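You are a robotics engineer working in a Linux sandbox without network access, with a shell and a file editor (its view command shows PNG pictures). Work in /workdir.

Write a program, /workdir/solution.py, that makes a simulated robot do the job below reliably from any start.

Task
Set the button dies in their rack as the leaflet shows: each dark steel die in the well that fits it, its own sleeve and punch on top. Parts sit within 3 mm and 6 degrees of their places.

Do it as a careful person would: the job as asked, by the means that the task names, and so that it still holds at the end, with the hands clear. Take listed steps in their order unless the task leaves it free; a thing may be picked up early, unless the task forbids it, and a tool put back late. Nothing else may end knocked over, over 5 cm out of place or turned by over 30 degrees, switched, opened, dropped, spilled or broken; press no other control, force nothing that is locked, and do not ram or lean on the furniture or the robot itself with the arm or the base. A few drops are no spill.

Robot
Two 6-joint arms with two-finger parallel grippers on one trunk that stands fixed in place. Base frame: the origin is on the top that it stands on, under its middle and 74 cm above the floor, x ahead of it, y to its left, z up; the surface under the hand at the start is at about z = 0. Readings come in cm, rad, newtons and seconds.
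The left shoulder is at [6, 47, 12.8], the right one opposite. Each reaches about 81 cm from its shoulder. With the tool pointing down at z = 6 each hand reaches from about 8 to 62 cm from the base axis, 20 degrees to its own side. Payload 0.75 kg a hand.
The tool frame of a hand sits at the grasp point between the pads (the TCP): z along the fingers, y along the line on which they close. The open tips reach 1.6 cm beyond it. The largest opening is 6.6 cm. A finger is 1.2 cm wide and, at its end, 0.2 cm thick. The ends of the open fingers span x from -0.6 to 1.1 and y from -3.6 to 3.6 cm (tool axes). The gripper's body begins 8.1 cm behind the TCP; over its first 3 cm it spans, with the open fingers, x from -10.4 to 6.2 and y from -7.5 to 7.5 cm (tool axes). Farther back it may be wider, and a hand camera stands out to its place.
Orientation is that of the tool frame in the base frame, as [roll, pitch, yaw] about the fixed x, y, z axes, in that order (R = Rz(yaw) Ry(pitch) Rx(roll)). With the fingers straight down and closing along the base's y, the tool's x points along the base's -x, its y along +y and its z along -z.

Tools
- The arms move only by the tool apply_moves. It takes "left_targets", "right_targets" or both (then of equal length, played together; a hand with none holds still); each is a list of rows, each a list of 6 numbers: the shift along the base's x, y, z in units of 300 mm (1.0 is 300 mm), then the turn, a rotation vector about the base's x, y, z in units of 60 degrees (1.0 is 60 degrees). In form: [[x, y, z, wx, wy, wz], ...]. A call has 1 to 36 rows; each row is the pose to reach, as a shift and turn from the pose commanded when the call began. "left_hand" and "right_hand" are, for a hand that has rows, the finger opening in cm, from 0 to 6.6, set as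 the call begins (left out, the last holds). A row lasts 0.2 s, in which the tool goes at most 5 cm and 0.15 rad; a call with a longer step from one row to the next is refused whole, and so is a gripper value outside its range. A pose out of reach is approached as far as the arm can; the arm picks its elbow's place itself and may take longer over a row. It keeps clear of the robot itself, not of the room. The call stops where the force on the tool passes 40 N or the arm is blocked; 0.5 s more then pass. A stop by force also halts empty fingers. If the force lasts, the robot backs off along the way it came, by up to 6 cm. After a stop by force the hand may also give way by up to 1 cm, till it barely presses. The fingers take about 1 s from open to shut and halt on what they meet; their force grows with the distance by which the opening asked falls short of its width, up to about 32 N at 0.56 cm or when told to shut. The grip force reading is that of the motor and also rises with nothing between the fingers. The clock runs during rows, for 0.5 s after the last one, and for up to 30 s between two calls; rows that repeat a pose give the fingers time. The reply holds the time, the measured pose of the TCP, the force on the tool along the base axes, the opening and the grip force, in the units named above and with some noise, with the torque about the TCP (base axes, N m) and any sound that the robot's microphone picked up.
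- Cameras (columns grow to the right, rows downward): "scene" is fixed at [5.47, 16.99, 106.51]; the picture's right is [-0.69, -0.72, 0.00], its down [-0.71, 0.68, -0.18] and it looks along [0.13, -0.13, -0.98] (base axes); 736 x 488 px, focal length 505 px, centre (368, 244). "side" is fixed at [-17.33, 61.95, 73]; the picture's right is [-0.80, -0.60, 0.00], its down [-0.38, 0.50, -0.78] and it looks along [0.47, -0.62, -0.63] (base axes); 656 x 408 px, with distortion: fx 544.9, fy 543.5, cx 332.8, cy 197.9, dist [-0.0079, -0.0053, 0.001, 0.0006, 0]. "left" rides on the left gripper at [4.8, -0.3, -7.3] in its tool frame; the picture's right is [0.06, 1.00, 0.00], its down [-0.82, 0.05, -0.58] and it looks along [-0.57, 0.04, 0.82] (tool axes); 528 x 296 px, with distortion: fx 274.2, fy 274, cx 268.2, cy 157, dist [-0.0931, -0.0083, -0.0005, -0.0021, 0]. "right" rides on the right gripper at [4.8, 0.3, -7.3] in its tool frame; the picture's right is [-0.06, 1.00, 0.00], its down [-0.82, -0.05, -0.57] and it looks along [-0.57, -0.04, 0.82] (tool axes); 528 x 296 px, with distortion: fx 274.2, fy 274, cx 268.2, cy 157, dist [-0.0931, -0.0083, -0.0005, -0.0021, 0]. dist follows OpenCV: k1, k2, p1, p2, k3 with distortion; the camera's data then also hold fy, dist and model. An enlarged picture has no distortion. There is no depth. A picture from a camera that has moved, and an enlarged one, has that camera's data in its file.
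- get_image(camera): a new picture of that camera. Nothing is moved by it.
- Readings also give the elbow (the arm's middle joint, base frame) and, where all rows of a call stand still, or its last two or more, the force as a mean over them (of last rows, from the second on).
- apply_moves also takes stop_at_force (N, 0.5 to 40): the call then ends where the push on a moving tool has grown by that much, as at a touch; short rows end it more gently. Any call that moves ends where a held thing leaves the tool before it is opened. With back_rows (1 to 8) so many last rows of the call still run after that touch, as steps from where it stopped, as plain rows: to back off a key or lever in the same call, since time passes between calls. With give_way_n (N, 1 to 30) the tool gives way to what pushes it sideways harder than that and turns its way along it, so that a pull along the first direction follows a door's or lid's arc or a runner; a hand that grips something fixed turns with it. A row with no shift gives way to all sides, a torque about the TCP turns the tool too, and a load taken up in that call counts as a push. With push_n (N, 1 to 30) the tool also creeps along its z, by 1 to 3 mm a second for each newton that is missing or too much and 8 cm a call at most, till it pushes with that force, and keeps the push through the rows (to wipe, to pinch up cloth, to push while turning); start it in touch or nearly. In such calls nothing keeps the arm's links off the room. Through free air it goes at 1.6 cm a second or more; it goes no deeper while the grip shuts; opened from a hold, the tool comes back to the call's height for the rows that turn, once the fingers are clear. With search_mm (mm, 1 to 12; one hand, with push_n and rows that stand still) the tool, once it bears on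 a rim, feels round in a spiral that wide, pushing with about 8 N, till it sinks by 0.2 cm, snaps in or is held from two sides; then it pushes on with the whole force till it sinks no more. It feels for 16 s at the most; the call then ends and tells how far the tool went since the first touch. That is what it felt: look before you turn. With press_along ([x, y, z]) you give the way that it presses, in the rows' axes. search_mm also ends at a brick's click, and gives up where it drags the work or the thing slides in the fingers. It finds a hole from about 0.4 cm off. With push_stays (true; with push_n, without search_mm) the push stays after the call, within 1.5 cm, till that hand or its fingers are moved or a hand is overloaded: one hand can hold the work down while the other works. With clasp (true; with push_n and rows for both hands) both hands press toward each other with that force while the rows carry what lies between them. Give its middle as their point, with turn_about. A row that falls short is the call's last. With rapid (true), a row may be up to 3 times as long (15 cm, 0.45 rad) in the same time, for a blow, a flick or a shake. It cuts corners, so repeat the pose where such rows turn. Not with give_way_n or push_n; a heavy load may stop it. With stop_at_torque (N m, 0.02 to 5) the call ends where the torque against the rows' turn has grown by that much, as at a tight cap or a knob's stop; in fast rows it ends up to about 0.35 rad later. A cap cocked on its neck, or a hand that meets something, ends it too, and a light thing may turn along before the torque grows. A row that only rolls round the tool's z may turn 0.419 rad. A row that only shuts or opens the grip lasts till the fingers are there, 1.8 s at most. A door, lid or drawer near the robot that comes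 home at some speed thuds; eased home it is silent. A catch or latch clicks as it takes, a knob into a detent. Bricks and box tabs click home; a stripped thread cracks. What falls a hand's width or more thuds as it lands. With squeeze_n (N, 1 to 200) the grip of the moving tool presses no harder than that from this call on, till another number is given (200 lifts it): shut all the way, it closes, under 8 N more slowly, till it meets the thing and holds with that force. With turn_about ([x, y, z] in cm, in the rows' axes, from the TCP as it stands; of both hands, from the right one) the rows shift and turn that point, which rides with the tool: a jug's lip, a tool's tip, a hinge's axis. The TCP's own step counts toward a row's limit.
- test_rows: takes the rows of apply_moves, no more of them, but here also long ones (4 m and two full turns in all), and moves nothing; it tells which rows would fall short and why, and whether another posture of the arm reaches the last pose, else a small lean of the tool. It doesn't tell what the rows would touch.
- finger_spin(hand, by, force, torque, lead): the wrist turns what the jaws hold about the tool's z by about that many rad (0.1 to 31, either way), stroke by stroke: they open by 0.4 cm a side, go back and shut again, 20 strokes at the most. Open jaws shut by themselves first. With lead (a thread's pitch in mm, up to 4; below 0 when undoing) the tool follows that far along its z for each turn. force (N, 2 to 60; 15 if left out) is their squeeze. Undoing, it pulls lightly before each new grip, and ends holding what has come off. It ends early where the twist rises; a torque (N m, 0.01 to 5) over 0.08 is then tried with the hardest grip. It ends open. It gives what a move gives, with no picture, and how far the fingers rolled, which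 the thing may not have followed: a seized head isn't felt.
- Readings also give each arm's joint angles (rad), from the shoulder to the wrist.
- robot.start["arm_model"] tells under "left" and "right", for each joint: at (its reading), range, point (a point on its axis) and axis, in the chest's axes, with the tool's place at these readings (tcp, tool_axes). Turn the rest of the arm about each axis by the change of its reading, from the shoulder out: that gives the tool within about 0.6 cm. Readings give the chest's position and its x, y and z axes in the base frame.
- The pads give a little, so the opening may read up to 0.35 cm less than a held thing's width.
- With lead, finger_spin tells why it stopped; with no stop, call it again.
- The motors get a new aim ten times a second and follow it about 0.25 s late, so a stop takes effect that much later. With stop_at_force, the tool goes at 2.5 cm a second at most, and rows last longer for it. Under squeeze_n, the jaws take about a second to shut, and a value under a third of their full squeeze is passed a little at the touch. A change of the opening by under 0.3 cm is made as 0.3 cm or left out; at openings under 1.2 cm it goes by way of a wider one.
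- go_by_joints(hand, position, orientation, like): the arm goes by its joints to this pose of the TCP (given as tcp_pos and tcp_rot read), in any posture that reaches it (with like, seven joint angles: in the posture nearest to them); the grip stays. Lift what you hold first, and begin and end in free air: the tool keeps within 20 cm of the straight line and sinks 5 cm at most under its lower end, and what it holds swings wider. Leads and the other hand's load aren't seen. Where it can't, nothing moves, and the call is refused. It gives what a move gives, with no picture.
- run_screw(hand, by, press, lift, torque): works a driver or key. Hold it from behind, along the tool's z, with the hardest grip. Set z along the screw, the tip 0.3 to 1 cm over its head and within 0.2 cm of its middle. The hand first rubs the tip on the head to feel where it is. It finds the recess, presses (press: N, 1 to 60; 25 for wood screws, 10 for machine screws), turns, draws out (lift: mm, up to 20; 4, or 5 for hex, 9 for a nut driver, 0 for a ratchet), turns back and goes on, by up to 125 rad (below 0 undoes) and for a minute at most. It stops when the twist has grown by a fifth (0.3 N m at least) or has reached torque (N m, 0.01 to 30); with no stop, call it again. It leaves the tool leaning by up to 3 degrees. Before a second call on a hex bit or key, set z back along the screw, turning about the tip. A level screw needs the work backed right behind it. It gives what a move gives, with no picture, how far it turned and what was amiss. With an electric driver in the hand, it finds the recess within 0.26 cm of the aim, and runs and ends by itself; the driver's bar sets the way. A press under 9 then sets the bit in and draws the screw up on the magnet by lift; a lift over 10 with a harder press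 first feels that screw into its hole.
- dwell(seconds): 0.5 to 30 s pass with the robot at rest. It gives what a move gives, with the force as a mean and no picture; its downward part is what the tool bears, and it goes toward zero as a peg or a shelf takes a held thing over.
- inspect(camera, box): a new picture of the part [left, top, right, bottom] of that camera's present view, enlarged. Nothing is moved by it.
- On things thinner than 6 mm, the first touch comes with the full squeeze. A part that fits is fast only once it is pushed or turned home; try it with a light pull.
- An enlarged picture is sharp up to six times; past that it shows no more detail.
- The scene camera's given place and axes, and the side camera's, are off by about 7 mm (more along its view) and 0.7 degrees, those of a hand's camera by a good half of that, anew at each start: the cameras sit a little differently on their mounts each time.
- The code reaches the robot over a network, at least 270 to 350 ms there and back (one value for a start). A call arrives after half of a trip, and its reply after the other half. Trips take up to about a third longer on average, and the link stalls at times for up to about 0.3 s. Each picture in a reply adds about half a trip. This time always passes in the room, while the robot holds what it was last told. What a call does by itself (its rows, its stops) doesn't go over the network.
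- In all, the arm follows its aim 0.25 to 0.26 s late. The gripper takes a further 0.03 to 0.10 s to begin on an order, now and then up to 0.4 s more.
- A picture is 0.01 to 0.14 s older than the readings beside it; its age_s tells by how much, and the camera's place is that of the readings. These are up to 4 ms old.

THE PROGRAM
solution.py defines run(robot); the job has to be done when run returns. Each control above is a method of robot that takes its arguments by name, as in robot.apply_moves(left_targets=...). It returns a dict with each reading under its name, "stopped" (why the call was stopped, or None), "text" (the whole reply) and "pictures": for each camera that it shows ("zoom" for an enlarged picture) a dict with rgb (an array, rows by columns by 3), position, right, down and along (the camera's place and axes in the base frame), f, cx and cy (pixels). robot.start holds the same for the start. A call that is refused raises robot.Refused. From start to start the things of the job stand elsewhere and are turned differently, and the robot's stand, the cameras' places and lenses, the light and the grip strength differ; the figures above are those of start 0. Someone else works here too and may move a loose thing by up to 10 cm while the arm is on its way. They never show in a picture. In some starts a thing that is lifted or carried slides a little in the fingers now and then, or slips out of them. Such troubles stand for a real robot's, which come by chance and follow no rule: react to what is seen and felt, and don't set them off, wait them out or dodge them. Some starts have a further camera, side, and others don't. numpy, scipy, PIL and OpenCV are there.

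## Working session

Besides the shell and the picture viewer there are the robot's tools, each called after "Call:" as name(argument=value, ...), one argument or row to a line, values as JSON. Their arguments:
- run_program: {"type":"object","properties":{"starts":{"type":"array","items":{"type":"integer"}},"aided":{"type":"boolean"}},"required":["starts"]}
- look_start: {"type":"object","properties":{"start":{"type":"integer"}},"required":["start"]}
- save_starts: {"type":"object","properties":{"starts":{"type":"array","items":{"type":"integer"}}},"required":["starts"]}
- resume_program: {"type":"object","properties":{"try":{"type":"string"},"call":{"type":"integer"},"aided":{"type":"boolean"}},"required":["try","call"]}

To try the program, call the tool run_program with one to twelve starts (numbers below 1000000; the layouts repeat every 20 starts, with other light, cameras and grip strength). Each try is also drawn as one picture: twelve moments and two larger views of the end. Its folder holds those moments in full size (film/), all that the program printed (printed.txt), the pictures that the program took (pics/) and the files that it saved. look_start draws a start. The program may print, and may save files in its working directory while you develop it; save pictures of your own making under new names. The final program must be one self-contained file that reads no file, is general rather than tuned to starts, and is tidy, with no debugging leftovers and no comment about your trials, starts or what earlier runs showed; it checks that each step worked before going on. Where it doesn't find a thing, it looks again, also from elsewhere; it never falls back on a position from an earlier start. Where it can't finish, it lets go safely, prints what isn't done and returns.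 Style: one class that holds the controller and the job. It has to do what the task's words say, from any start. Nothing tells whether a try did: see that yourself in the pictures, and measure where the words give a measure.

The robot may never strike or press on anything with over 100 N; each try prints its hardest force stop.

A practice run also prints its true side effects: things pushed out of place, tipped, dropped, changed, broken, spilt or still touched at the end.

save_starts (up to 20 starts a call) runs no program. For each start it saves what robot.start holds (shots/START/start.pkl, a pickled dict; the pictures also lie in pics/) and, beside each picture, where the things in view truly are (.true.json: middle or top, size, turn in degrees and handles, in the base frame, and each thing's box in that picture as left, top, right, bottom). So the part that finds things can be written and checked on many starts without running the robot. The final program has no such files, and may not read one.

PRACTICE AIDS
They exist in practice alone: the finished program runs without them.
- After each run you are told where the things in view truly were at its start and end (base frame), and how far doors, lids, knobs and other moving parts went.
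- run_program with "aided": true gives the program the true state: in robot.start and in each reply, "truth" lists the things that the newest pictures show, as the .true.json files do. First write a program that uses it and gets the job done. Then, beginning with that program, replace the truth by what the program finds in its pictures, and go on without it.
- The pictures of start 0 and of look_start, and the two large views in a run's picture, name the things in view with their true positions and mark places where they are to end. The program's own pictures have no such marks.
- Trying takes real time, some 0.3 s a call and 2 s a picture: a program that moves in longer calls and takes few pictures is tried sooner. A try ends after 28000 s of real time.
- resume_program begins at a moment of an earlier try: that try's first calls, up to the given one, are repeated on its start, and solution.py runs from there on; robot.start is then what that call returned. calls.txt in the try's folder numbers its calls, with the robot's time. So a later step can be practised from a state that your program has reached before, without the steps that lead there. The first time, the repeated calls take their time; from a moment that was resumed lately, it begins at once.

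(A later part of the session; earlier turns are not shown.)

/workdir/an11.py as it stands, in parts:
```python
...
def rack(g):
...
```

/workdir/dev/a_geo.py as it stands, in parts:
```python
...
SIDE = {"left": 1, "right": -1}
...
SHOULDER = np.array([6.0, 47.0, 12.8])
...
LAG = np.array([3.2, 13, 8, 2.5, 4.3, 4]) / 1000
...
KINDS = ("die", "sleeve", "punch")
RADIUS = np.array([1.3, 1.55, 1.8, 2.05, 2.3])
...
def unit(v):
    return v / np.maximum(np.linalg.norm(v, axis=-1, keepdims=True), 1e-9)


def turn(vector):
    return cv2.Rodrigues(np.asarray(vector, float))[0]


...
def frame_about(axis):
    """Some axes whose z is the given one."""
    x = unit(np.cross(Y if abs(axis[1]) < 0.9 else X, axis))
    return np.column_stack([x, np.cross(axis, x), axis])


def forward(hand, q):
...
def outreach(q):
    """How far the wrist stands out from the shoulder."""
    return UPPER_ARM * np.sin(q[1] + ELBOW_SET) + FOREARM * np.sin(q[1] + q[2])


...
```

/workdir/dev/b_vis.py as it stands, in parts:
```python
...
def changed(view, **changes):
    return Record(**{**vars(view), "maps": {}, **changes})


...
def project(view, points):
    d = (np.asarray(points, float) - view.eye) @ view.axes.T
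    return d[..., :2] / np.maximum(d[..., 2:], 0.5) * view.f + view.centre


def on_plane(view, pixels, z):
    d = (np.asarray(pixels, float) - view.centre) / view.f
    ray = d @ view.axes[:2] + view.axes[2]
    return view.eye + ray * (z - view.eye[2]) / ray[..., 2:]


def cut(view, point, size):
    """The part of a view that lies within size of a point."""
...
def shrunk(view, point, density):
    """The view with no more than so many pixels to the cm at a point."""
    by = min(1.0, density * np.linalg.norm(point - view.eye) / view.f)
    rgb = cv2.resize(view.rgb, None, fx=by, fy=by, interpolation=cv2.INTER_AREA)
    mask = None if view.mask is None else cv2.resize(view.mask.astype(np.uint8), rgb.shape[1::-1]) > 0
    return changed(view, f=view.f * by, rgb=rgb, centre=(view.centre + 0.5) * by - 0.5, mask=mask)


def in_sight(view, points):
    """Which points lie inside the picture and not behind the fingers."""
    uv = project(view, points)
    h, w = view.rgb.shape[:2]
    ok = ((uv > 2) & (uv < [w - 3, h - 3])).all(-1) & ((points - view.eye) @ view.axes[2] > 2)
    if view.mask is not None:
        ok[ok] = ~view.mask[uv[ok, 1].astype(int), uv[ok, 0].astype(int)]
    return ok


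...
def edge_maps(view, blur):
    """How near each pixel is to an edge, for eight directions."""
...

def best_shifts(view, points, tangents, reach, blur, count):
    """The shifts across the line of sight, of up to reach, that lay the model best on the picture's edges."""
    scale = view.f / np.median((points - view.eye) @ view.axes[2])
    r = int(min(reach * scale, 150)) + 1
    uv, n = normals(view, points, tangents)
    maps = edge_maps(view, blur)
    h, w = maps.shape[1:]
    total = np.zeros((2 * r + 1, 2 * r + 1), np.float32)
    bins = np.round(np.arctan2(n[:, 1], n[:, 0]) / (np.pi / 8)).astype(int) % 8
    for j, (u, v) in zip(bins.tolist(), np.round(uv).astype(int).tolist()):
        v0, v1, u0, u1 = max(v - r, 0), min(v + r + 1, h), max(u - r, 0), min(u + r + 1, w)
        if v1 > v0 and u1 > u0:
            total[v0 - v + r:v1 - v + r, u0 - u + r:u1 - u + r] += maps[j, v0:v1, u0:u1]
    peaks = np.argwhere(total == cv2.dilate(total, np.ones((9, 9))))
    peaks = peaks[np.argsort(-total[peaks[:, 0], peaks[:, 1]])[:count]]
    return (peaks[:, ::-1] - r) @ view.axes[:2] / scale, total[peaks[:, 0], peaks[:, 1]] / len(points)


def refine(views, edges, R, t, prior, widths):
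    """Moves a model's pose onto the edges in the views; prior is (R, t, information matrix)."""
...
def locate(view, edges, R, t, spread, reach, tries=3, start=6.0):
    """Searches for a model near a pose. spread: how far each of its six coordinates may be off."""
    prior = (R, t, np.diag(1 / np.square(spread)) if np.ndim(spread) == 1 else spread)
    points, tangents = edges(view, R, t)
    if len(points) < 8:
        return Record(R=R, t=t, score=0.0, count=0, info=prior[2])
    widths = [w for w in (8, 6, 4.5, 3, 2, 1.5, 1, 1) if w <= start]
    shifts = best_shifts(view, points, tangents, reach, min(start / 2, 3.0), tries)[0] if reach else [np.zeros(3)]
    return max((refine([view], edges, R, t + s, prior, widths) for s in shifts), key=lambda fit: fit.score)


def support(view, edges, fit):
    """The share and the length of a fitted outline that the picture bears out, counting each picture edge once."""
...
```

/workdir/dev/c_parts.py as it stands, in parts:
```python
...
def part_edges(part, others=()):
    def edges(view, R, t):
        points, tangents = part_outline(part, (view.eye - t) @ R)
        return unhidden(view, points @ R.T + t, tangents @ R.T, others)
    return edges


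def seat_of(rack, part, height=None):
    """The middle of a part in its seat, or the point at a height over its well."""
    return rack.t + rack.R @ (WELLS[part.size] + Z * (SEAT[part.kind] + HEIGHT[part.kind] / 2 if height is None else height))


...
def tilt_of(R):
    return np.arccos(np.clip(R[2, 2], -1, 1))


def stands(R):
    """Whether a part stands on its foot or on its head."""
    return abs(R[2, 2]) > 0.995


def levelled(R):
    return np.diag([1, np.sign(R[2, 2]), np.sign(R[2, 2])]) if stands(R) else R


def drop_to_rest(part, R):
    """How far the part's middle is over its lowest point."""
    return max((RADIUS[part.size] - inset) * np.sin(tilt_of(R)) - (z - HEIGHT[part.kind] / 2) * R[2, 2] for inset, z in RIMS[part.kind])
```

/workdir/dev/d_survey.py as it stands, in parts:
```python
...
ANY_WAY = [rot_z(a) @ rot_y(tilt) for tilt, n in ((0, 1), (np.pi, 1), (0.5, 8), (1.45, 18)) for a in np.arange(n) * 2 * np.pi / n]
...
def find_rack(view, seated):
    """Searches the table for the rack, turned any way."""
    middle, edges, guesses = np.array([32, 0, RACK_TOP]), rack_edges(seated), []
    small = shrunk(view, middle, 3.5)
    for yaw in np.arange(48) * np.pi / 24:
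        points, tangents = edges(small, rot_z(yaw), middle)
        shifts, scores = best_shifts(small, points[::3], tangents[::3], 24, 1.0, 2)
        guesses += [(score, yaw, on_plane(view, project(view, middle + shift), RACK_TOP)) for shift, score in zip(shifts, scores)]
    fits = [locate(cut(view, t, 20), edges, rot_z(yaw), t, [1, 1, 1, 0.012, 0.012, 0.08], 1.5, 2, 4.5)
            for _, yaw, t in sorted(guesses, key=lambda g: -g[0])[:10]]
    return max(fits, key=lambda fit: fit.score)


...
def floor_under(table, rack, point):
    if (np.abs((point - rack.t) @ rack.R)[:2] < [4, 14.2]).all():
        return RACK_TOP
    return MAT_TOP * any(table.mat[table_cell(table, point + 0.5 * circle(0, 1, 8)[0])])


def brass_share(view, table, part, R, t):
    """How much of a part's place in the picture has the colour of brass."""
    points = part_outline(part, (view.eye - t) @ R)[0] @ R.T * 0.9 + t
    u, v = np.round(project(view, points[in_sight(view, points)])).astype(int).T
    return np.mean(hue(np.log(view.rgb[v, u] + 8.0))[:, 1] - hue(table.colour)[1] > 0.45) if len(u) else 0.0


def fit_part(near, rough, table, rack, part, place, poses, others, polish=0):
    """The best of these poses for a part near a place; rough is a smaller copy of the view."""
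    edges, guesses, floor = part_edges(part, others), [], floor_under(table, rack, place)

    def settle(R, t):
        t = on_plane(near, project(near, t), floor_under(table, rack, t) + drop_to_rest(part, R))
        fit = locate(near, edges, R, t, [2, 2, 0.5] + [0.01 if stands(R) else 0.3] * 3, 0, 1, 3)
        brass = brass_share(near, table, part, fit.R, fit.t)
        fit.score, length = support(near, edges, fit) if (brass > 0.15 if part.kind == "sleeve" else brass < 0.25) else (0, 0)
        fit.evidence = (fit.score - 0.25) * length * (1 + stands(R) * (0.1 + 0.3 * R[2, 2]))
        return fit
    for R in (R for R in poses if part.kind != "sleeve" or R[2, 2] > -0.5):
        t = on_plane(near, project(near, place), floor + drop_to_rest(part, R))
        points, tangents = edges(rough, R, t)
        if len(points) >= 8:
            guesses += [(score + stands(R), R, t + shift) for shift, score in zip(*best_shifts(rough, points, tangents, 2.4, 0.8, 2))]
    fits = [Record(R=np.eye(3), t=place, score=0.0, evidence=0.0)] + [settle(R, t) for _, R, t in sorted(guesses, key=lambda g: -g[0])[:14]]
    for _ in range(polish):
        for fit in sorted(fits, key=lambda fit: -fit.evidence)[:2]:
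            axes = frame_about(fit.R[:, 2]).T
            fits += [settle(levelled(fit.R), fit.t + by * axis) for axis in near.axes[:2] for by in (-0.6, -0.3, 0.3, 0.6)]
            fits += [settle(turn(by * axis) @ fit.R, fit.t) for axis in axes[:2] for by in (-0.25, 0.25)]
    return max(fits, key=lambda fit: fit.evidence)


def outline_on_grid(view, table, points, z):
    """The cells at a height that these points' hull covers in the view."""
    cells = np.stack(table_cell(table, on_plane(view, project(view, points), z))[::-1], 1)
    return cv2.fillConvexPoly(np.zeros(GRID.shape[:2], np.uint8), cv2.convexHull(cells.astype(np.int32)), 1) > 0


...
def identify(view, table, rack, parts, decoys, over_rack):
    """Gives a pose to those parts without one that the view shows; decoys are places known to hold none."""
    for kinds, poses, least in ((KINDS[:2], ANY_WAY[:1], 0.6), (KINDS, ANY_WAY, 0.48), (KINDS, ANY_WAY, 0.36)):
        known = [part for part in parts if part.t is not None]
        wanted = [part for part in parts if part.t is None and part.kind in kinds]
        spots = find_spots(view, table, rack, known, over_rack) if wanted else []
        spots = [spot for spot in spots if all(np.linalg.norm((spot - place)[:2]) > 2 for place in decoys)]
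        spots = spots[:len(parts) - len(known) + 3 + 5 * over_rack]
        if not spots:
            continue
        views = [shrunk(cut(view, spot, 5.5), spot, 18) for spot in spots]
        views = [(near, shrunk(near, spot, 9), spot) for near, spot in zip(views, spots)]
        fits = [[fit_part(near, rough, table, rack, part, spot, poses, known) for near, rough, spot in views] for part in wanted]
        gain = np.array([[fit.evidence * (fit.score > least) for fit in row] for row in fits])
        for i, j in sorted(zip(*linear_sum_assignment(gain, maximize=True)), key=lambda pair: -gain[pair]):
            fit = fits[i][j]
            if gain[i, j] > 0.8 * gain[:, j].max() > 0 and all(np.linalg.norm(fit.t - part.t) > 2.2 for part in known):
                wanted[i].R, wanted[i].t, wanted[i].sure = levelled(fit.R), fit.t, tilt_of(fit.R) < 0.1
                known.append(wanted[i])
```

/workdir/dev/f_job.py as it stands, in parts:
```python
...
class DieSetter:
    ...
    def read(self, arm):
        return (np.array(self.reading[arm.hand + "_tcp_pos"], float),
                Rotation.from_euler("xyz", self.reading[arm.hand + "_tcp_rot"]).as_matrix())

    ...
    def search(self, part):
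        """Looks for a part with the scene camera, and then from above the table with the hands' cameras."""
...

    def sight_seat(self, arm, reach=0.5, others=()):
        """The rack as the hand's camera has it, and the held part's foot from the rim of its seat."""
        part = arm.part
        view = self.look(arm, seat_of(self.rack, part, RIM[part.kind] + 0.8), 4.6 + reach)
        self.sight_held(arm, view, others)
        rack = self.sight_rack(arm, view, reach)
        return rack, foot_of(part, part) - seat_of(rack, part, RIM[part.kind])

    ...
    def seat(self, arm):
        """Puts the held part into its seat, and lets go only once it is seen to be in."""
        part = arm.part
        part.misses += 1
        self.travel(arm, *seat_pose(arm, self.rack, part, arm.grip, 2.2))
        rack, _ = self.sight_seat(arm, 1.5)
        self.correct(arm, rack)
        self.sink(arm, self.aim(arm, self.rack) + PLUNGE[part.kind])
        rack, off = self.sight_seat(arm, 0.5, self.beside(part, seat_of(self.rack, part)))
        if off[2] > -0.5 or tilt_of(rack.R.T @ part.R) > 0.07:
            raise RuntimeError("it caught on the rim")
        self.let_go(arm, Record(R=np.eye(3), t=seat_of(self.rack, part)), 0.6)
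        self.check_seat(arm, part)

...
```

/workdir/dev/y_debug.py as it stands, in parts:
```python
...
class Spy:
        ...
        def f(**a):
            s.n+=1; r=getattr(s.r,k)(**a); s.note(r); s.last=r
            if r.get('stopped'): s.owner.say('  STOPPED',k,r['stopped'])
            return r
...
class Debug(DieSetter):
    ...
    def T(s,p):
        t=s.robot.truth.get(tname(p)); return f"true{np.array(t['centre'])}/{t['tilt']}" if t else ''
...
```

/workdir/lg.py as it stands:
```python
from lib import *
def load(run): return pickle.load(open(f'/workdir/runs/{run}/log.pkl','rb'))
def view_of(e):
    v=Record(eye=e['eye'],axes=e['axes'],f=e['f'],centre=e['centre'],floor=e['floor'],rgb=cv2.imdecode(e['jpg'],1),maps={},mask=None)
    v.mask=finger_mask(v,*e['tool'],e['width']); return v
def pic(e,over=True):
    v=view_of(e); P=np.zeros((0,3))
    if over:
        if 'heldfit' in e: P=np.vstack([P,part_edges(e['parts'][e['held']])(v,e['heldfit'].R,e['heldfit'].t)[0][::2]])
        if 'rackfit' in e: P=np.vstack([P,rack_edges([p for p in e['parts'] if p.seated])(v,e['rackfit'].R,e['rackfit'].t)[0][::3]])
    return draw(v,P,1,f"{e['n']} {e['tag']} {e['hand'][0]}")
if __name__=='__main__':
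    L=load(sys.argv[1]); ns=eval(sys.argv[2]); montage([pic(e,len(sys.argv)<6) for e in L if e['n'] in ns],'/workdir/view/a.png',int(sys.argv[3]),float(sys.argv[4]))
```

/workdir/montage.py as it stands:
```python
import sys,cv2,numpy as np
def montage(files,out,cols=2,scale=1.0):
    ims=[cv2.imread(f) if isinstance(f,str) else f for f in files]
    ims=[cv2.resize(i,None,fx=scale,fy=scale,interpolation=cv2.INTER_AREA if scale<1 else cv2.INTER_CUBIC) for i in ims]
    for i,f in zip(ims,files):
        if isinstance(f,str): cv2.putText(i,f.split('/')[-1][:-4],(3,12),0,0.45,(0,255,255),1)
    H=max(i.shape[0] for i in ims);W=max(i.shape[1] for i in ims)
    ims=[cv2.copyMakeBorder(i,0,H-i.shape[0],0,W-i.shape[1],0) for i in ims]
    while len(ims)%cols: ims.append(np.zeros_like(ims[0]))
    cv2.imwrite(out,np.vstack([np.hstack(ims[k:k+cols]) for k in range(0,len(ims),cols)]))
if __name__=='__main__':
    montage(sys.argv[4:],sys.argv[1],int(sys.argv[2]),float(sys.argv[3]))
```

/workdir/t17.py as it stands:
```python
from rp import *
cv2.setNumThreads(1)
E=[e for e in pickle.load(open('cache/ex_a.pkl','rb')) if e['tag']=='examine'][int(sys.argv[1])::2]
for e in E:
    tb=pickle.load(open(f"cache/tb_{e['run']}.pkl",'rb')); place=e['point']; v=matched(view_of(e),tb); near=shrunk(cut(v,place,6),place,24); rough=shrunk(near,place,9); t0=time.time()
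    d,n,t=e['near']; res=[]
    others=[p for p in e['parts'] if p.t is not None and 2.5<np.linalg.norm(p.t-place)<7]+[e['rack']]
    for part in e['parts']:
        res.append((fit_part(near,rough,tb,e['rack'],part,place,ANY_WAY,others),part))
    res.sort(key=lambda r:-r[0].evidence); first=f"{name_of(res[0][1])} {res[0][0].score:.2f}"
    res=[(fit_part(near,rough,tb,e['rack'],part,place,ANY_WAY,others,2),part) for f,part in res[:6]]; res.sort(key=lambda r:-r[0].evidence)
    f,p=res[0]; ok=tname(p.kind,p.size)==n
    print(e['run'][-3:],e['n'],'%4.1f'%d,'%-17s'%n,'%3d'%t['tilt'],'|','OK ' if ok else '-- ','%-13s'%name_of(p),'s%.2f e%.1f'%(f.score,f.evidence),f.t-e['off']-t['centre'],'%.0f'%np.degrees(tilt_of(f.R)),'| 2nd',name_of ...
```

View /workdir/view/a.png

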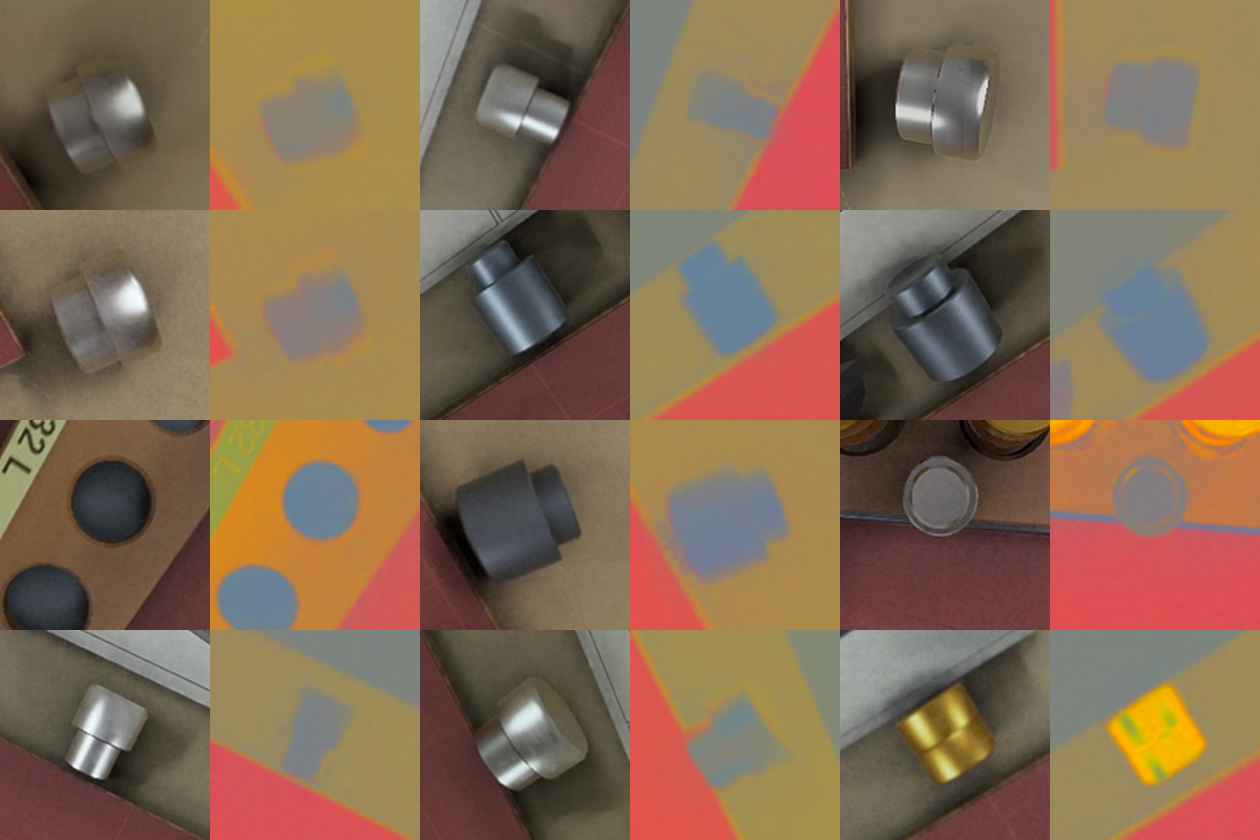

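```bash
cd /workdir && python3 - <<'E'
p='dev/b_vis.py'; s=open(p).read()
s=s.replace('''def in_sight(view, points):''','''def unshaded(view):
    """The view with only its colours left, free of shadows and highlights."""
    rgb = view.rgb.astype(np.float32) + view.floor
    return changed(view, rgb=100 * rgb / rgb.mean(2, keepdims=True), floor=0)


def in_sight(view, points):''')
open(p,'w').write(s)
p='dev/d_survey.py'; s=open(p).read()
a=s.index('def fit_part'); b=s.index('def outline_on_grid')
s=s[:a]+'''def close_up(view, place, density):
    """What a view shows around a place: fine and rough, and each also unshaded."""
    fine = shrunk(cut(view, place, 5.5), place, density)
    rough = shrunk(fine, place, 9)
    return Record(place=place, fine=[fine, unshaded(fine)], rough=[rough, unshaded(rough)])


def fit_part(spot, table, rack, part, poses, others, polish=0):
    """The best of these poses for a part in a close-up."""
    edges, floor, view = part_edges(part, others), floor_under(table, rack, spot.place), spot.fine[0]

    def settle(R, t):
        t = on_plane(view, project(view, t), floor_under(table, rack, t) + drop_to_rest(part, R))
        prior = (R, t, np.diag(np.array([2, 2, 0.5] + [0.01 if stands(R) else 0.3] * 3) ** -2.0))
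        fit = refine(spot.fine, edges, R, t, prior, (3, 2, 1.5))
        fit = refine([view], edges, fit.R, fit.t, prior, (1, 1))
        brass = brass_share(view, table, part, fit.R, fit.t)
        fit.score, length = support(view, edges, fit) if (brass > 0.15 if part.kind == "sleeve" else brass < 0.25) else (0, 0)
        fit.tint = support(spot.fine[1], edges, fit)[0]
        fit.evidence = (fit.score + TW * fit.tint - TB) * length * (1 + stands(R) * (0.1 + 0.3 * R[2, 2]))
        return fit
    guesses = []
    for R in (R for R in poses if part.kind != "sleeve" or R[2, 2] > -0.5):
        t = on_plane(view, project(view, spot.place), floor + drop_to_rest(part, R))
        points, tangents = edges(spot.rough[0], R, t)
        if len(points) >= 8:
            guesses += [(score + stands(R), R, t + shift) for shift, score in zip(*best_shifts(spot.rough, points, tangents, 2.4, 0.8, 2))]
    fits = [Record(R=np.eye(3), t=spot.place, score=0.0, evidence=0.0, tint=0)]
    fits += [settle(R, t) for _, R, t in sorted(guesses, key=lambda g: -g[0])[:14]]
    for _ in range(polish):
        for fit in sorted(fits, key=lambda fit: -fit.evidence)[:2]:
            fits += [settle(levelled(fit.R), fit.t + by * axis) for axis in view.axes[:2] for by in (-0.6, -0.3, 0.3, 0.6)]
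            fits += [settle(turn(by * axis) @ fit.R, fit.t) for axis in frame_about(fit.R[:, 2]).T[:2] for by in (-0.25, 0.25)]
    return max(fits, key=lambda fit: fit.evidence)


TW, TB = 0.7, 0.35


'''+s[b:]
s=s.replace('''        views = [shrunk(cut(view, spot, 5.5), spot, 18) for spot in spots]
        views = [(near, shrunk(near, spot, 9), spot) for near, spot in zip(views, spots)]
        fits = [[fit_part(near, rough, table, rack, part, spot, poses, known) for near, rough, spot in views] for part in wanted]
''','''        spots = [close_up(view, spot, 18) for spot in spots]
        fits = [[fit_part(spot, table, rack, part, poses, known) for spot in spots] for part in wanted]
''')
s=s.replace('best_shifts(small, points[::3]','best_shifts([small], points[::3]')
open(p,'w').write(s)
p='dev/b_vis.py'; s=open(p).read()
s=s.replace('''def best_shifts(view, points, tangents, reach, blur, count):
    """The shifts across the line of sight, of up to reach, that lay the model best on the picture's edges."""
    scale =''','''def best_shifts(views, points, tangents, reach, blur, count):
    """The shifts across the line of sight, of up to reach, that lay the model best on the edges in versions of one view."""
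    view, maps = views[0], sum(edge_maps(view, blur) for view in views)
    scale =''').replace('''    maps = edge_maps(view, blur)
    h, w''','''    h, w''').replace('best_shifts(view, points, tangents, reach, min','best_shifts([view], points, tangents, reach, min')
open(p,'w').write(s)
s=open('t17.py').read()
s=s.replace("near=shrunk(cut(v,place,6),place,24); rough=shrunk(near,place,9);","spot=close_up(v,place,24);").replace("fit_part(near,rough,tb,e['rack'],part,place,ANY_WAY,others","fit_part(spot,tb,e['rack'],part,ANY_WAY,others").replace("'s%.2f e%.1f'%(f.score,f.evidence)","'s%.2f t%.2f e%.1f'%(f.score,f.tint,f.evidence)").replace("'s%.2f e%.1f'%(res[1][0].score,res[1][0].evidence)","'s%.2f t%.2f e%.1f'%(res[1][0].score,res[1][0].tint,res[1][0].evidence)")
s=s.replace("if e['tag']=='examine']","if e['tag']=='examine' and (e['run'][-3:],e['n']) not in [('106',k) for k in (48,52,56,113,159,141)]+[('101',k) for k in (400,406,410,420,431,441)]+[('103',k) for k in (371,376,383,422,427,437,441)]]")
open('t17.py','w').write(s)
E
(python3 t17.py 0 > o0.txt & python3 t17.py 1 > o1.txt; wait; cat o0.txt o1.txt | sort -k1,1 -k2,2n)
```

```text
100 201  6.6 small die sleeve    0 | --  large die     s0.38 t0.17 e2.4 [-3.39  0.42  1.66] 77 | 2nd giant die s0.35 t0.11 e1.9 | raw large die 0.35 12s
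100 300  0.2 large die punch    90 | OK  large punch   s0.65 t0.19 e6.9 [ 0.16 -0.06 -0.02] 90 | 2nd medium punch s0.65 t0.20 e6.4 | raw small punch 0.63 10s
100 304  0.4 large die punch    90 | OK  large punch   s0.58 t0.17 e5.9 [ 0.21 -0.09  0.07] 91 | 2nd medium punch s0.58 t0.20 e5.5 | raw large punch 0.58 10s
101 149  0.1 small button die   90 | OK  small die     s0.80 t0.37 e11.7 [0.54 0.45 0.09] 90 | 2nd tiny die s0.79 t0.31 e9.5 | raw small die 0.80 12s
102 104  0.3 small button die   90 | OK  small die     s0.86 t0.40 e13.0 [-0.27  0.19  0.21] 89 | 2nd tiny die s0.78 t0.36 e9.9 | raw small die 0.86 12s
102 140  0.3 small die sleeve   90 | OK  small sleeve  s0.80 t0.69 e13.4 [ 0.07 -0.1   0.06] 91 | 2nd medium sleeve s0.64 t0.55 e10.9 | raw small sleeve 0.80 11s
103 97  0.2 small button die   75 | OK  small die     s0.68 t0.22 e11.0 [-0.05 -0.01 -0.01] 76 | 2nd medium die s0.52 t0.15 e7.0 | raw small die 0.68 12s
104 302  0.1 tiny die punch     92 | OK  tiny punch    s0.75 t0.18 e6.0 [ 0.15  0.12 -0.11] 94 | 2nd giant die s0.41 t0.20 e5.3 | raw tiny punch 0.73 11s
104 359  0.3 large die punch    77 | OK  large punch   s0.75 t0.21 e10.4 [-0.48  0.25 -0.01] 76 | 2nd medium punch s0.67 t0.24 e7.1 | raw medium punch 0.65 11s
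105 332  0.1 large die punch    90 | --  medium punch  s0.68 t0.25 e7.5 [0.23 0.02 0.08] 91 | 2nd large punch s0.65 t0.21 e7.3 | raw medium punch 0.67 11s
106 24  0.6 tiny button die    90 | OK  tiny die      s0.61 t0.40 e7.9 [ 0.24  0.11 -0.02] 91 | 2nd large die s0.53 t0.24 e7.7 | raw tiny die 0.61 14s
106 40  0.1 small button die   72 | OK  small die     s0.71 t0.29 e12.6 [0.18 0.07 0.04] 72 | 2nd medium die s0.56 t0.18 e8.6 | raw small die 0.70 12s
106 44  0.1 small button die   72 | OK  small die     s0.69 t0.27 e12.3 [0.2  0.07 0.16] 72 | 2nd medium die s0.53 t0.18 e8.1 | raw small die 0.69 12s
106 72  9.3 medium die sleeve   0 | --  giant punch   s0.38 t0.24 e4.0 [ 3.21 -8.65 -0.42] 92 | 2nd small die s0.39 t0.26 e3.4 | raw small die 0.38 11s
106 86 11.6 medium die sleeve   0 | --  tiny die      s0.44 t0.29 e4.3 [ 2.62 -8.89 -1.37] 93 | 2nd small punch s0.42 t0.26 e3.9 | raw small punch 0.42 12s
106 109  8.5 medium die punch    0 | --  small punch   s0.76 t0.65 e10.3 [ 7.91 -1.04  3.01] 0 | 2nd medium punch s0.70 t0.50 e10.0 | raw small punch 0.77 14s
106 127  8.4 medium die punch    0 | --  small punch   s0.74 t0.65 e10.2 [ 7.94 -1.    3.17] 0 | 2nd medium die s0.47 t0.25 e9.6 | raw small punch 0.75 14s
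106 155 11.0 medium die punch    0 | OK  medium punch  s0.88 t0.41 e12.5 [ 7.72 -6.54  2.68] 0 | 2nd large punch s0.63 t0.35 e12.3 | raw medium punch 0.88 13s
106 339  9.3 giant die punch     0 | --  giant die     s0.38 t0.19 e3.6 [11.28 -2.34  0.43] 74 | 2nd large die s0.40 t0.23 e3.4 | raw large die 0.35 11s
107 41  0.3 medium button die  90 | OK  medium die    s0.68 t0.23 e9.2 [-0.6   0.02 -0.01] 91 | 2nd small die s0.63 t0.29 e8.0 | raw medium die 0.68 12s
107 194  0.3 small die sleeve   90 | OK  small sleeve  s0.66 t0.51 e11.4 [-0.35 -0.05 -0.03] 90 | 2nd tiny sleeve s0.64 t0.46 e9.1 | raw small sleeve 0.66 11s
108 156  0.3 small die sleeve   90 | OK  small sleeve  s0.74 t0.66 e12.2 [ 0.52 -0.08  0.09] 88 | 2nd tiny sleeve s0.70 t0.63 e10.1 | raw small sleeve 0.74 12s
108 337  0.1 small die punch    90 | OK  small punch   s0.85 t0.38 e9.8 [ 0.1  -0.21  0.08] 90 | 2nd medium punch s0.64 t0.33 e7.7 | raw small punch 0.83 10s
108 425  1.1 tiny die punch    180 | OK  tiny punch    s0.79 t0.55 e13.0 [ 0.17 -0.09  0.05] 179 | 2nd small punch s0.53 t0.36 e7.1 | raw tiny punch 0.75 16s
109 294  0.1 tiny die punch     77 | OK  tiny punch    s0.87 t0.22 e7.5 [-0.    0.23 -0.06] 77 | 2nd giant die s0.44 t0.21 e5.7 | raw tiny punch 0.74 11s
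111 30  5.7 medium die punch   77 | --  giant die     s0.45 t0.25 e5.9 [0.47 2.02 1.73] 72 | 2nd large die s0.42 t0.25 e4.8 | raw giant die 0.34 13s
111 316  0.3 medium die punch   77 | OK  medium punch  s0.77 t0.33 e11.0 [ 0.24 -0.28  0.04] 77 | 2nd large punch s0.60 t0.26 e8.4 | raw medium punch 0.77 9s
112 189  0.1 tiny die sleeve    90 | OK  tiny sleeve   s0.66 t0.48 e8.2 [-0.02 -0.03  0.01] 88 | 2nd medium sleeve s0.52 t0.44 e7.8 | raw tiny sleeve 0.66 11s
112 345  0.1 large die punch    90 | OK  large punch   s0.65 t0.26 e7.7 [0.26 0.13 0.08] 89 | 2nd medium punch s0.61 t0.30 e6.8 | raw large punch 0.64 11s
t10 43  0.2 tiny button die    90 | OK  tiny die      s0.70 t0.45 e9.8 [-0.09  0.04  0.11] 90 | 2nd small die s0.54 t0.29 e6.3 | raw tiny die 0.70 14s
t10 361  0.2 tiny die sleeve    90 | OK  tiny sleeve   s0.70 t0.60 e9.7 [-0.08  0.02 -0.03] 88 | 2nd small sleeve s0.57 t0.49 e8.1 | raw tiny sleeve 0.70 14s
t10 363  0.1 tiny die sleeve    90 | OK  tiny sleeve   s0.70 t0.60 e9.7 [-0.04  0.02 -0.15] 89 | 2nd small sleeve s0.59 t0.48 e8.3 | raw tiny sleeve 0.70 15s
t10 365  0.0 tiny die sleeve    90 | OK  tiny sleeve   s0.70 t0.60 e9.8 [-0.06  0.03 -0.09] 93 | 2nd small sleeve s0.57 t0.50 e8.2 | raw tiny sleeve 0.69 15s
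```

```bash
cd /workdir && cat > t19.py <<'E'
from rp import *
cv2.setNumThreads(1)
res={k:[] for k in KINDS}
for run in sorted(p.split('/')[-1] for p in glob.glob('runs/01[67]_*'))[int(sys.argv[1])::2]:
    L=load(run)
    for i,e in enumerate(L):
        neg=e['tag']=='sight_seat' and -0.4<e['off'][2]<0.3
        if e['tag']=='check_seat' or neg:
            part=e['parts'][e['held'] if neg else L[i-1]['held']]; rk=e['rack']; rack=e['rackfit']; view=view_of(e); seat=seat_of(rk,part)
            back=rk.R@rack.R.T; view=changed(view,eye=back@(view.eye-rack.t)+rk.t,axes=view.axes@back.T)
            edges=part_edges(part,[p for p in e['parts'] if p is not part and p.seated]+[rk])
            f0=locate(view,edges,np.eye(3),seat,[.06,.06,.06,.012,.012,.012],0,1,3)
            f1=locate(view,edges,np.eye(3),seat+.7*Z,[.2,.2,.4,.15,.15,.15],1,2,4.5)
            res[part.kind].append((neg,f0.score,f1.score,*(f0.t-seat),f1.t[2]-seat[2],np.degrees(tilt_of(f1.R)),int(run[-3:].replace('t','')),e['n']))
pickle.dump(res,open(f'cache/cs{sys.argv[1]}.pkl','wb'))
E
(python3 t19.py 0 & python3 t19.py 1; wait); python3 - <<'E'
import pickle,numpy as np
np.set_printoptions(precision=2,suppress=True,linewidth=200)
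for k in ('die','sleeve','punch'):
    A=np.array(sum((pickle.load(open(f'/workdir/cache/cs{i}.pkl','rb'))[k] for i in (0,1)),[]))
    P,N=A[A[:,0]==0],A[A[:,0]==1]; print(k,len(P),len(N),'tight',np.percentile(P[:,1],[0,5,50]),'alt-tight',np.percentile(P[:,2]-P[:,1],[50,95,100]),'mean',P[:,3:6].mean(0),'sd',P[:,3:6].std(0))
    print(P[np.argsort(P[:,1]-P[:,2])[:3],1:]); print(' neg tight',np.percentile(N[:,1],[50,90,100]),'alt-tight',np.percentile(N[:,2]-N[:,1],[0,10,50]))
E
```

```text
die 63 21 tight [0.66 0.68 0.77] alt-tight [-0.    0.01  0.02] mean [-0.01  0.01  0.01] sd [0.03 0.04 0.01]
[[  0.84   0.87  -0.03  -0.04   0.02   0.14   1.43 100.   139.  ]
 [  0.81   0.83  -0.01   0.06   0.02   0.17   1.32 101.   206.  ]
 [  0.67   0.68  -0.02  -0.02   0.04   0.18   0.8  112.   140.  ]]
 neg tight [0.31 0.43 0.52] alt-tight [0.29 0.34 0.53]
sleeve 63 9 tight [0.67 0.69 0.8 ] alt-tight [0.   0.02 0.06] mean [-0.01 -0.01  0.03] sd [0.03 0.04 0.03]
[[  0.79   0.84  -0.05   0.06   0.07   0.22   0.26 101.   329.  ]
 [  0.81   0.84  -0.02  -0.02   0.05   0.22   0.57 101.   307.  ]
 [  0.68   0.7   -0.03   0.04   0.03   0.08   1.49 112.   226.  ]]
 neg tight [0.44 0.47 0.5 ] alt-tight [0.29 0.29 0.39]
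punch 60 12 tight [0.48 0.63 0.77] alt-tight [0.02 0.14 0.23] mean [-0.01 -0.    0.03] sd [0.04 0.03 0.02]
[[  0.48   0.71  -0.05  -0.07   0.03   0.46   0.73 103.   420.  ]
 [  0.7    0.89   0.07   0.     0.04   0.27   2.5  101.   472.  ]
 [  0.71   0.88  -0.03  -0.02   0.02   0.29   2.11 105.   312.  ]]
 neg tight [0.32 0.38 0.47] alt-tight [0.21 0.22 0.38]
```

```bash
cd /workdir && cat > t20.py <<'E'
from lib import *
rows=[]
for f in sorted(glob.glob('runs/017_*/moves.pkl')):
    M=pickle.load(open(f,'rb'))
    for h in SIDE:
        out=f'{f[14:17]} {h[0]} '
        for j in (1,2,4):
            A=[];y=[]
            for e in M:
                if e['hand']!=h or len(e['cmd'])<3: continue
                c=np.vstack([e['c0'],e['cmd']])[:,j]; d=np.diff(c); s=np.sign(d[-1]); k=len(d)
                while k>0 and np.sign(d[k-1])==s: k-=1
                if abs(c[-1]-c[k])<2*LAG[j]+0.006 or abs(e['F'][2])>9: continue
                q=e['q1']; p,R=forward(h,q); r=outreach(q); rad=unit((p-SHOULDER*[1,SIDE[h],1])*[1,1,0]); out_t=R[:,2]@rad
                m=0 if not e['held'] else {'die':2.9,'sleeve':1.1,'punch':1.8}[e['held'][0]]*RADIUS[e['held'][1]]**2*3.14*7.8/100
                A.append([1,s,(r-45),out_t,m*r/45]); y.append((q[j]-c[-1])*1000)
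            A=np.array(A); y=np.array(y)
            if len(y)<30: continue
            w=np.ones(len(y))
            for _ in range(5):
                c=np.linalg.lstsq(A*w[:,None],y*w,rcond=None)[0]; w=1/np.sqrt(1+((y-A@c)/6)**2)
            rows.append((j,*c,1.48*np.median(np.abs(y-A@c)),np.std(y-A@c)))
rows=np.array(rows)
for j in (1,2,4):
    R=rows[rows[:,0]==j][:,1:]; print(j,len(R),'const,sign,r,tilt,load,res,sd'); print(' mean',R.mean(0)); print(' sd  ',R.std(0)); print(' min',R.min(0),'max',R.max(0))
E
python3 t20.py; cat runs/017_*/trace.txt | grep travel | python3 -c "
import sys,re,numpy as np
E=np.array([[float(x) for x in re.search(r'err \[(.*?)\]',l)[1].split()] for l in sys.stdin]); print(len(E),np.percentile(E,[0,1,5,50,95,99,100],axis=0).T)"
```

```text
1 23 const,sign,r,tilt,load,res,sd
 mean [  6.2  -13.77   0.99 -12.18   0.21   4.43   6.73]
 sd   [  3.28   0.98   0.15 100.26   1.17   0.8    1.3 ]
 min [  -0.3   -15.93    0.83 -468.99   -2.08    2.58    5.05] max [ 14.45 -11.15   1.38  91.49   2.11   5.64   9.73]
2 24 const,sign,r,tilt,load,res,sd
 mean [ 0.26 -6.19 -0.11 38.98  1.63  6.28  9.56]
 sd   [  4.23   1.36   0.25 137.47   1.13   1.2    2.76]
 min [ -7.75  -9.74  -0.98 -84.01  -0.15   3.86   4.99] max [ 11.68  -3.42   0.23 646.9    4.33   8.71  16.36]
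4 24 const,sign,r,tilt,load,res,sd
 mean [ 13.82  -3.69  -0.12 -16.66  -0.79   6.09   9.87]
 sd   [ 4.97  1.55  0.26 72.44  1.52  1.35  3.21]
 min [   2.76   -7.78   -0.7  -274.55   -4.25    3.08    4.32] max [ 23.76  -0.49   0.73 147.97   1.15   8.76  17.87]
623 [[-1.13   -0.7434 -0.51   -0.06    0.28    0.6168  0.97  ]
 [-1.13   -0.6734 -0.43   -0.01    0.429   0.64    0.94  ]
 [-1.4    -0.8778 -0.56    0.02    0.359   0.5034  0.86  ]]
```

```bash
cd /workdir; ls; ls dev; wc -l dev/*; cat mk.sh; cat dev/a_geo.py
```

```text
G.pkl
__pycache__
an1.py
an10.py
an11.py
an12.py
an13.py
an14.py
an2.py
an3.py
an4.py
an5.py
an6.py
an7.py
an8.py
an9.py
an9b.py
cache
cam.py
dev
exp2.py
exp_base.py
kin.py
lg.py
lib.py
mk.sh
montage.py
o0.txt
o1.txt
parts_scene.pkl
pics
rackfit.pkl
rp.py
runs
shots
show.py
solution.py
start0
t1.py
t10.py
t11.py
t12.py
t13.py
t14.py
t15.py
t16.py
t17.py
t18.py
t19.py
t2.py
t20.py
t3.py
t4.py
t5.py
t6.py
t7.py
t8.py
t9.py
v1.py
view
vis0.py
a_geo.py
b_vis.py
c_parts.py
d_survey.py
e_plan.py
f_job.py
g_run.py
r1.py
r2.py
r3.py
r4.py
r5.py
r6.py
x_exp.py
y_debug.py
   96 dev/a_geo.py
  255 dev/b_vis.py
  102 dev/c_parts.py
  204 dev/d_survey.py
  238 dev/e_plan.py
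  486 dev/f_job.py
    4 dev/g_run.py
   25 dev/r1.py
   28 dev/r2.py
   22 dev/r3.py
   12 dev/r4.py
   10 dev/r5.py
   12 dev/r6.py
   67 dev/x_exp.py
   63 dev/y_debug.py
 1624 total
#!/bin/bash
cd /workdir/dev
if [ "$1" = final ]; then cat [a-g]_*.py > ../solution.py; else cat [a-f]_*.py y_debug.py $1 > ../solution.py; fi
python3 -m py_compile ../solution.py && wc -l ../solution.py
"""Sets five button dies, their sleeves and their punches in the rack. Lengths are in cm."""
from contextlib import suppress
from itertools import product, takewhile
from types import SimpleNamespace as Record

import cv2
import numpy as np
from scipy.ndimage import median_filter
from scipy.optimize import linear_sum_assignment
from scipy.spatial.transform import Rotation

X, Y, Z = np.eye(3)
SIDE = {"left": 1, "right": -1}

# The arm: link lengths, and how far each joint lags behind its command through friction.
SHOULDER = np.array([6.0, 47.0, 12.8])
UPPER_ARM, ELBOW_SET, FOREARM, WRIST = np.hypot(30, 5.955), np.arctan2(5.955, 30), 30.0, 19.97
LAG = np.array([3.2, 13, 8, 2.5, 4.3, 4]) / 1000
OPEN, TIP, PAD_X = 6.6, 1.6, 0.35
# The robot's two feet and its mast, as (foot, radius, height).
ROBOT = [(np.array([6.0, 47, 0]), 10.5, 14), (np.array([6.0, -47, 0]), 10.5, 14), (np.zeros(3), 6, 30)]

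# The set.
SIZES = ("tiny", "small", "medium", "large", "giant")
KINDS = ("die", "sleeve", "punch")
RADIUS = np.array([1.3, 1.55, 1.8, 2.05, 2.3])
HEIGHT = {"die": 3.3, "sleeve": 2.4, "punch": 2.8}
MAT_TOP, RACK_TOP = 1.2, 3.4
# Over the rack's top: the foot of a seated part, and the rim that the foot passes on its way there.
SEAT = {"die": -1.2, "sleeve": 1.2, "punch": 2.25}
RIM = {"die": 0.0, "sleeve": 2.1, "punch": 3.6}
WELLS = np.array([[0.6, y, 0.0] for y in (11.4, 6.75, 1.6, -4.05, -10.2)])


def unit(v):
    return v / np.maximum(np.linalg.norm(v, axis=-1, keepdims=True), 1e-9)


def turn(vector):
    return cv2.Rodrigues(np.asarray(vector, float))[0]


def turn_of(matrix):
    return Rotation.from_matrix(matrix).as_rotvec()


def rot_y(a):
    c, s = np.cos(a), np.sin(a)
    return np.array([[c, 0, s], [0, 1, 0], [-s, 0, c]])


def rot_z(a):
    c, s = np.cos(a), np.sin(a)
    return np.array([[c, -s, 0], [s, c, 0], [0, 0, 1]])


def down(yaw=0.0, tilt=0.0):
    """Tool axes with the fingers down; a positive tilt swings them toward the camera's side."""
    return rot_z(yaw) @ np.diag([-1.0, 1, -1]) @ rot_y(tilt)


def frame_about(axis):
    """Some axes whose z is the given one."""
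    x = unit(np.cross(Y if abs(axis[1]) < 0.9 else X, axis))
    return np.column_stack([x, np.cross(axis, x), axis])


def forward(hand, q):
    s = SIDE[hand]
    base = rot_z(-s * q[0])
    fore = base @ rot_y(q[1] + q[2])
    tool = fore @ rot_z(-s * q[3]) @ rot_y(q[4]) @ rot_z(-s * q[5])
    elbow = SHOULDER * [1, s, 1] + (base @ rot_y(q[1] + ELBOW_SET))[:, 2] * UPPER_ARM
    return elbow + fore[:, 2] * FOREARM + tool[:, 2] * WRIST, tool


def inverse(hand, p, R):
    s = SIDE[hand]
    w = p - R[:, 2] * WRIST - SHOULDER * [1, s, 1]
    heading = np.arctan2(w[1], w[0])
    bend = np.arccos(np.clip((w @ w - UPPER_ARM ** 2 - FOREARM ** 2) / (2 * UPPER_ARM * FOREARM), -1, 1))
    lean = np.arctan2(np.hypot(w[0], w[1]), w[2]) - np.arctan2(FOREARM * np.sin(bend), UPPER_ARM + FOREARM * np.cos(bend))
    M = (rot_z(heading) @ rot_y(lean + bend)).T @ R
    return np.array([-s * heading, lean - ELBOW_SET, bend + ELBOW_SET, -s * np.arctan2(M[1, 2], M[0, 2]),
                     np.arccos(np.clip(M[2, 2], -1, 1)), -s * np.arctan2(M[2, 1], -M[2, 0])])


def outreach(q):
    """How far the wrist stands out from the shoulder."""
    return UPPER_ARM * np.sin(q[1] + ELBOW_SET) + FOREARM * np.sin(q[1] + q[2])


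def jacobian(hand, q):
    p, R = forward(hand, q)
    moved = [forward(hand, q + 1e-5 * e) for e in np.eye(6)]
    return np.array([np.r_[p1 - p, turn_of(R1 @ R.T)] for p1, R1 in moved]).T / 1e-5
```

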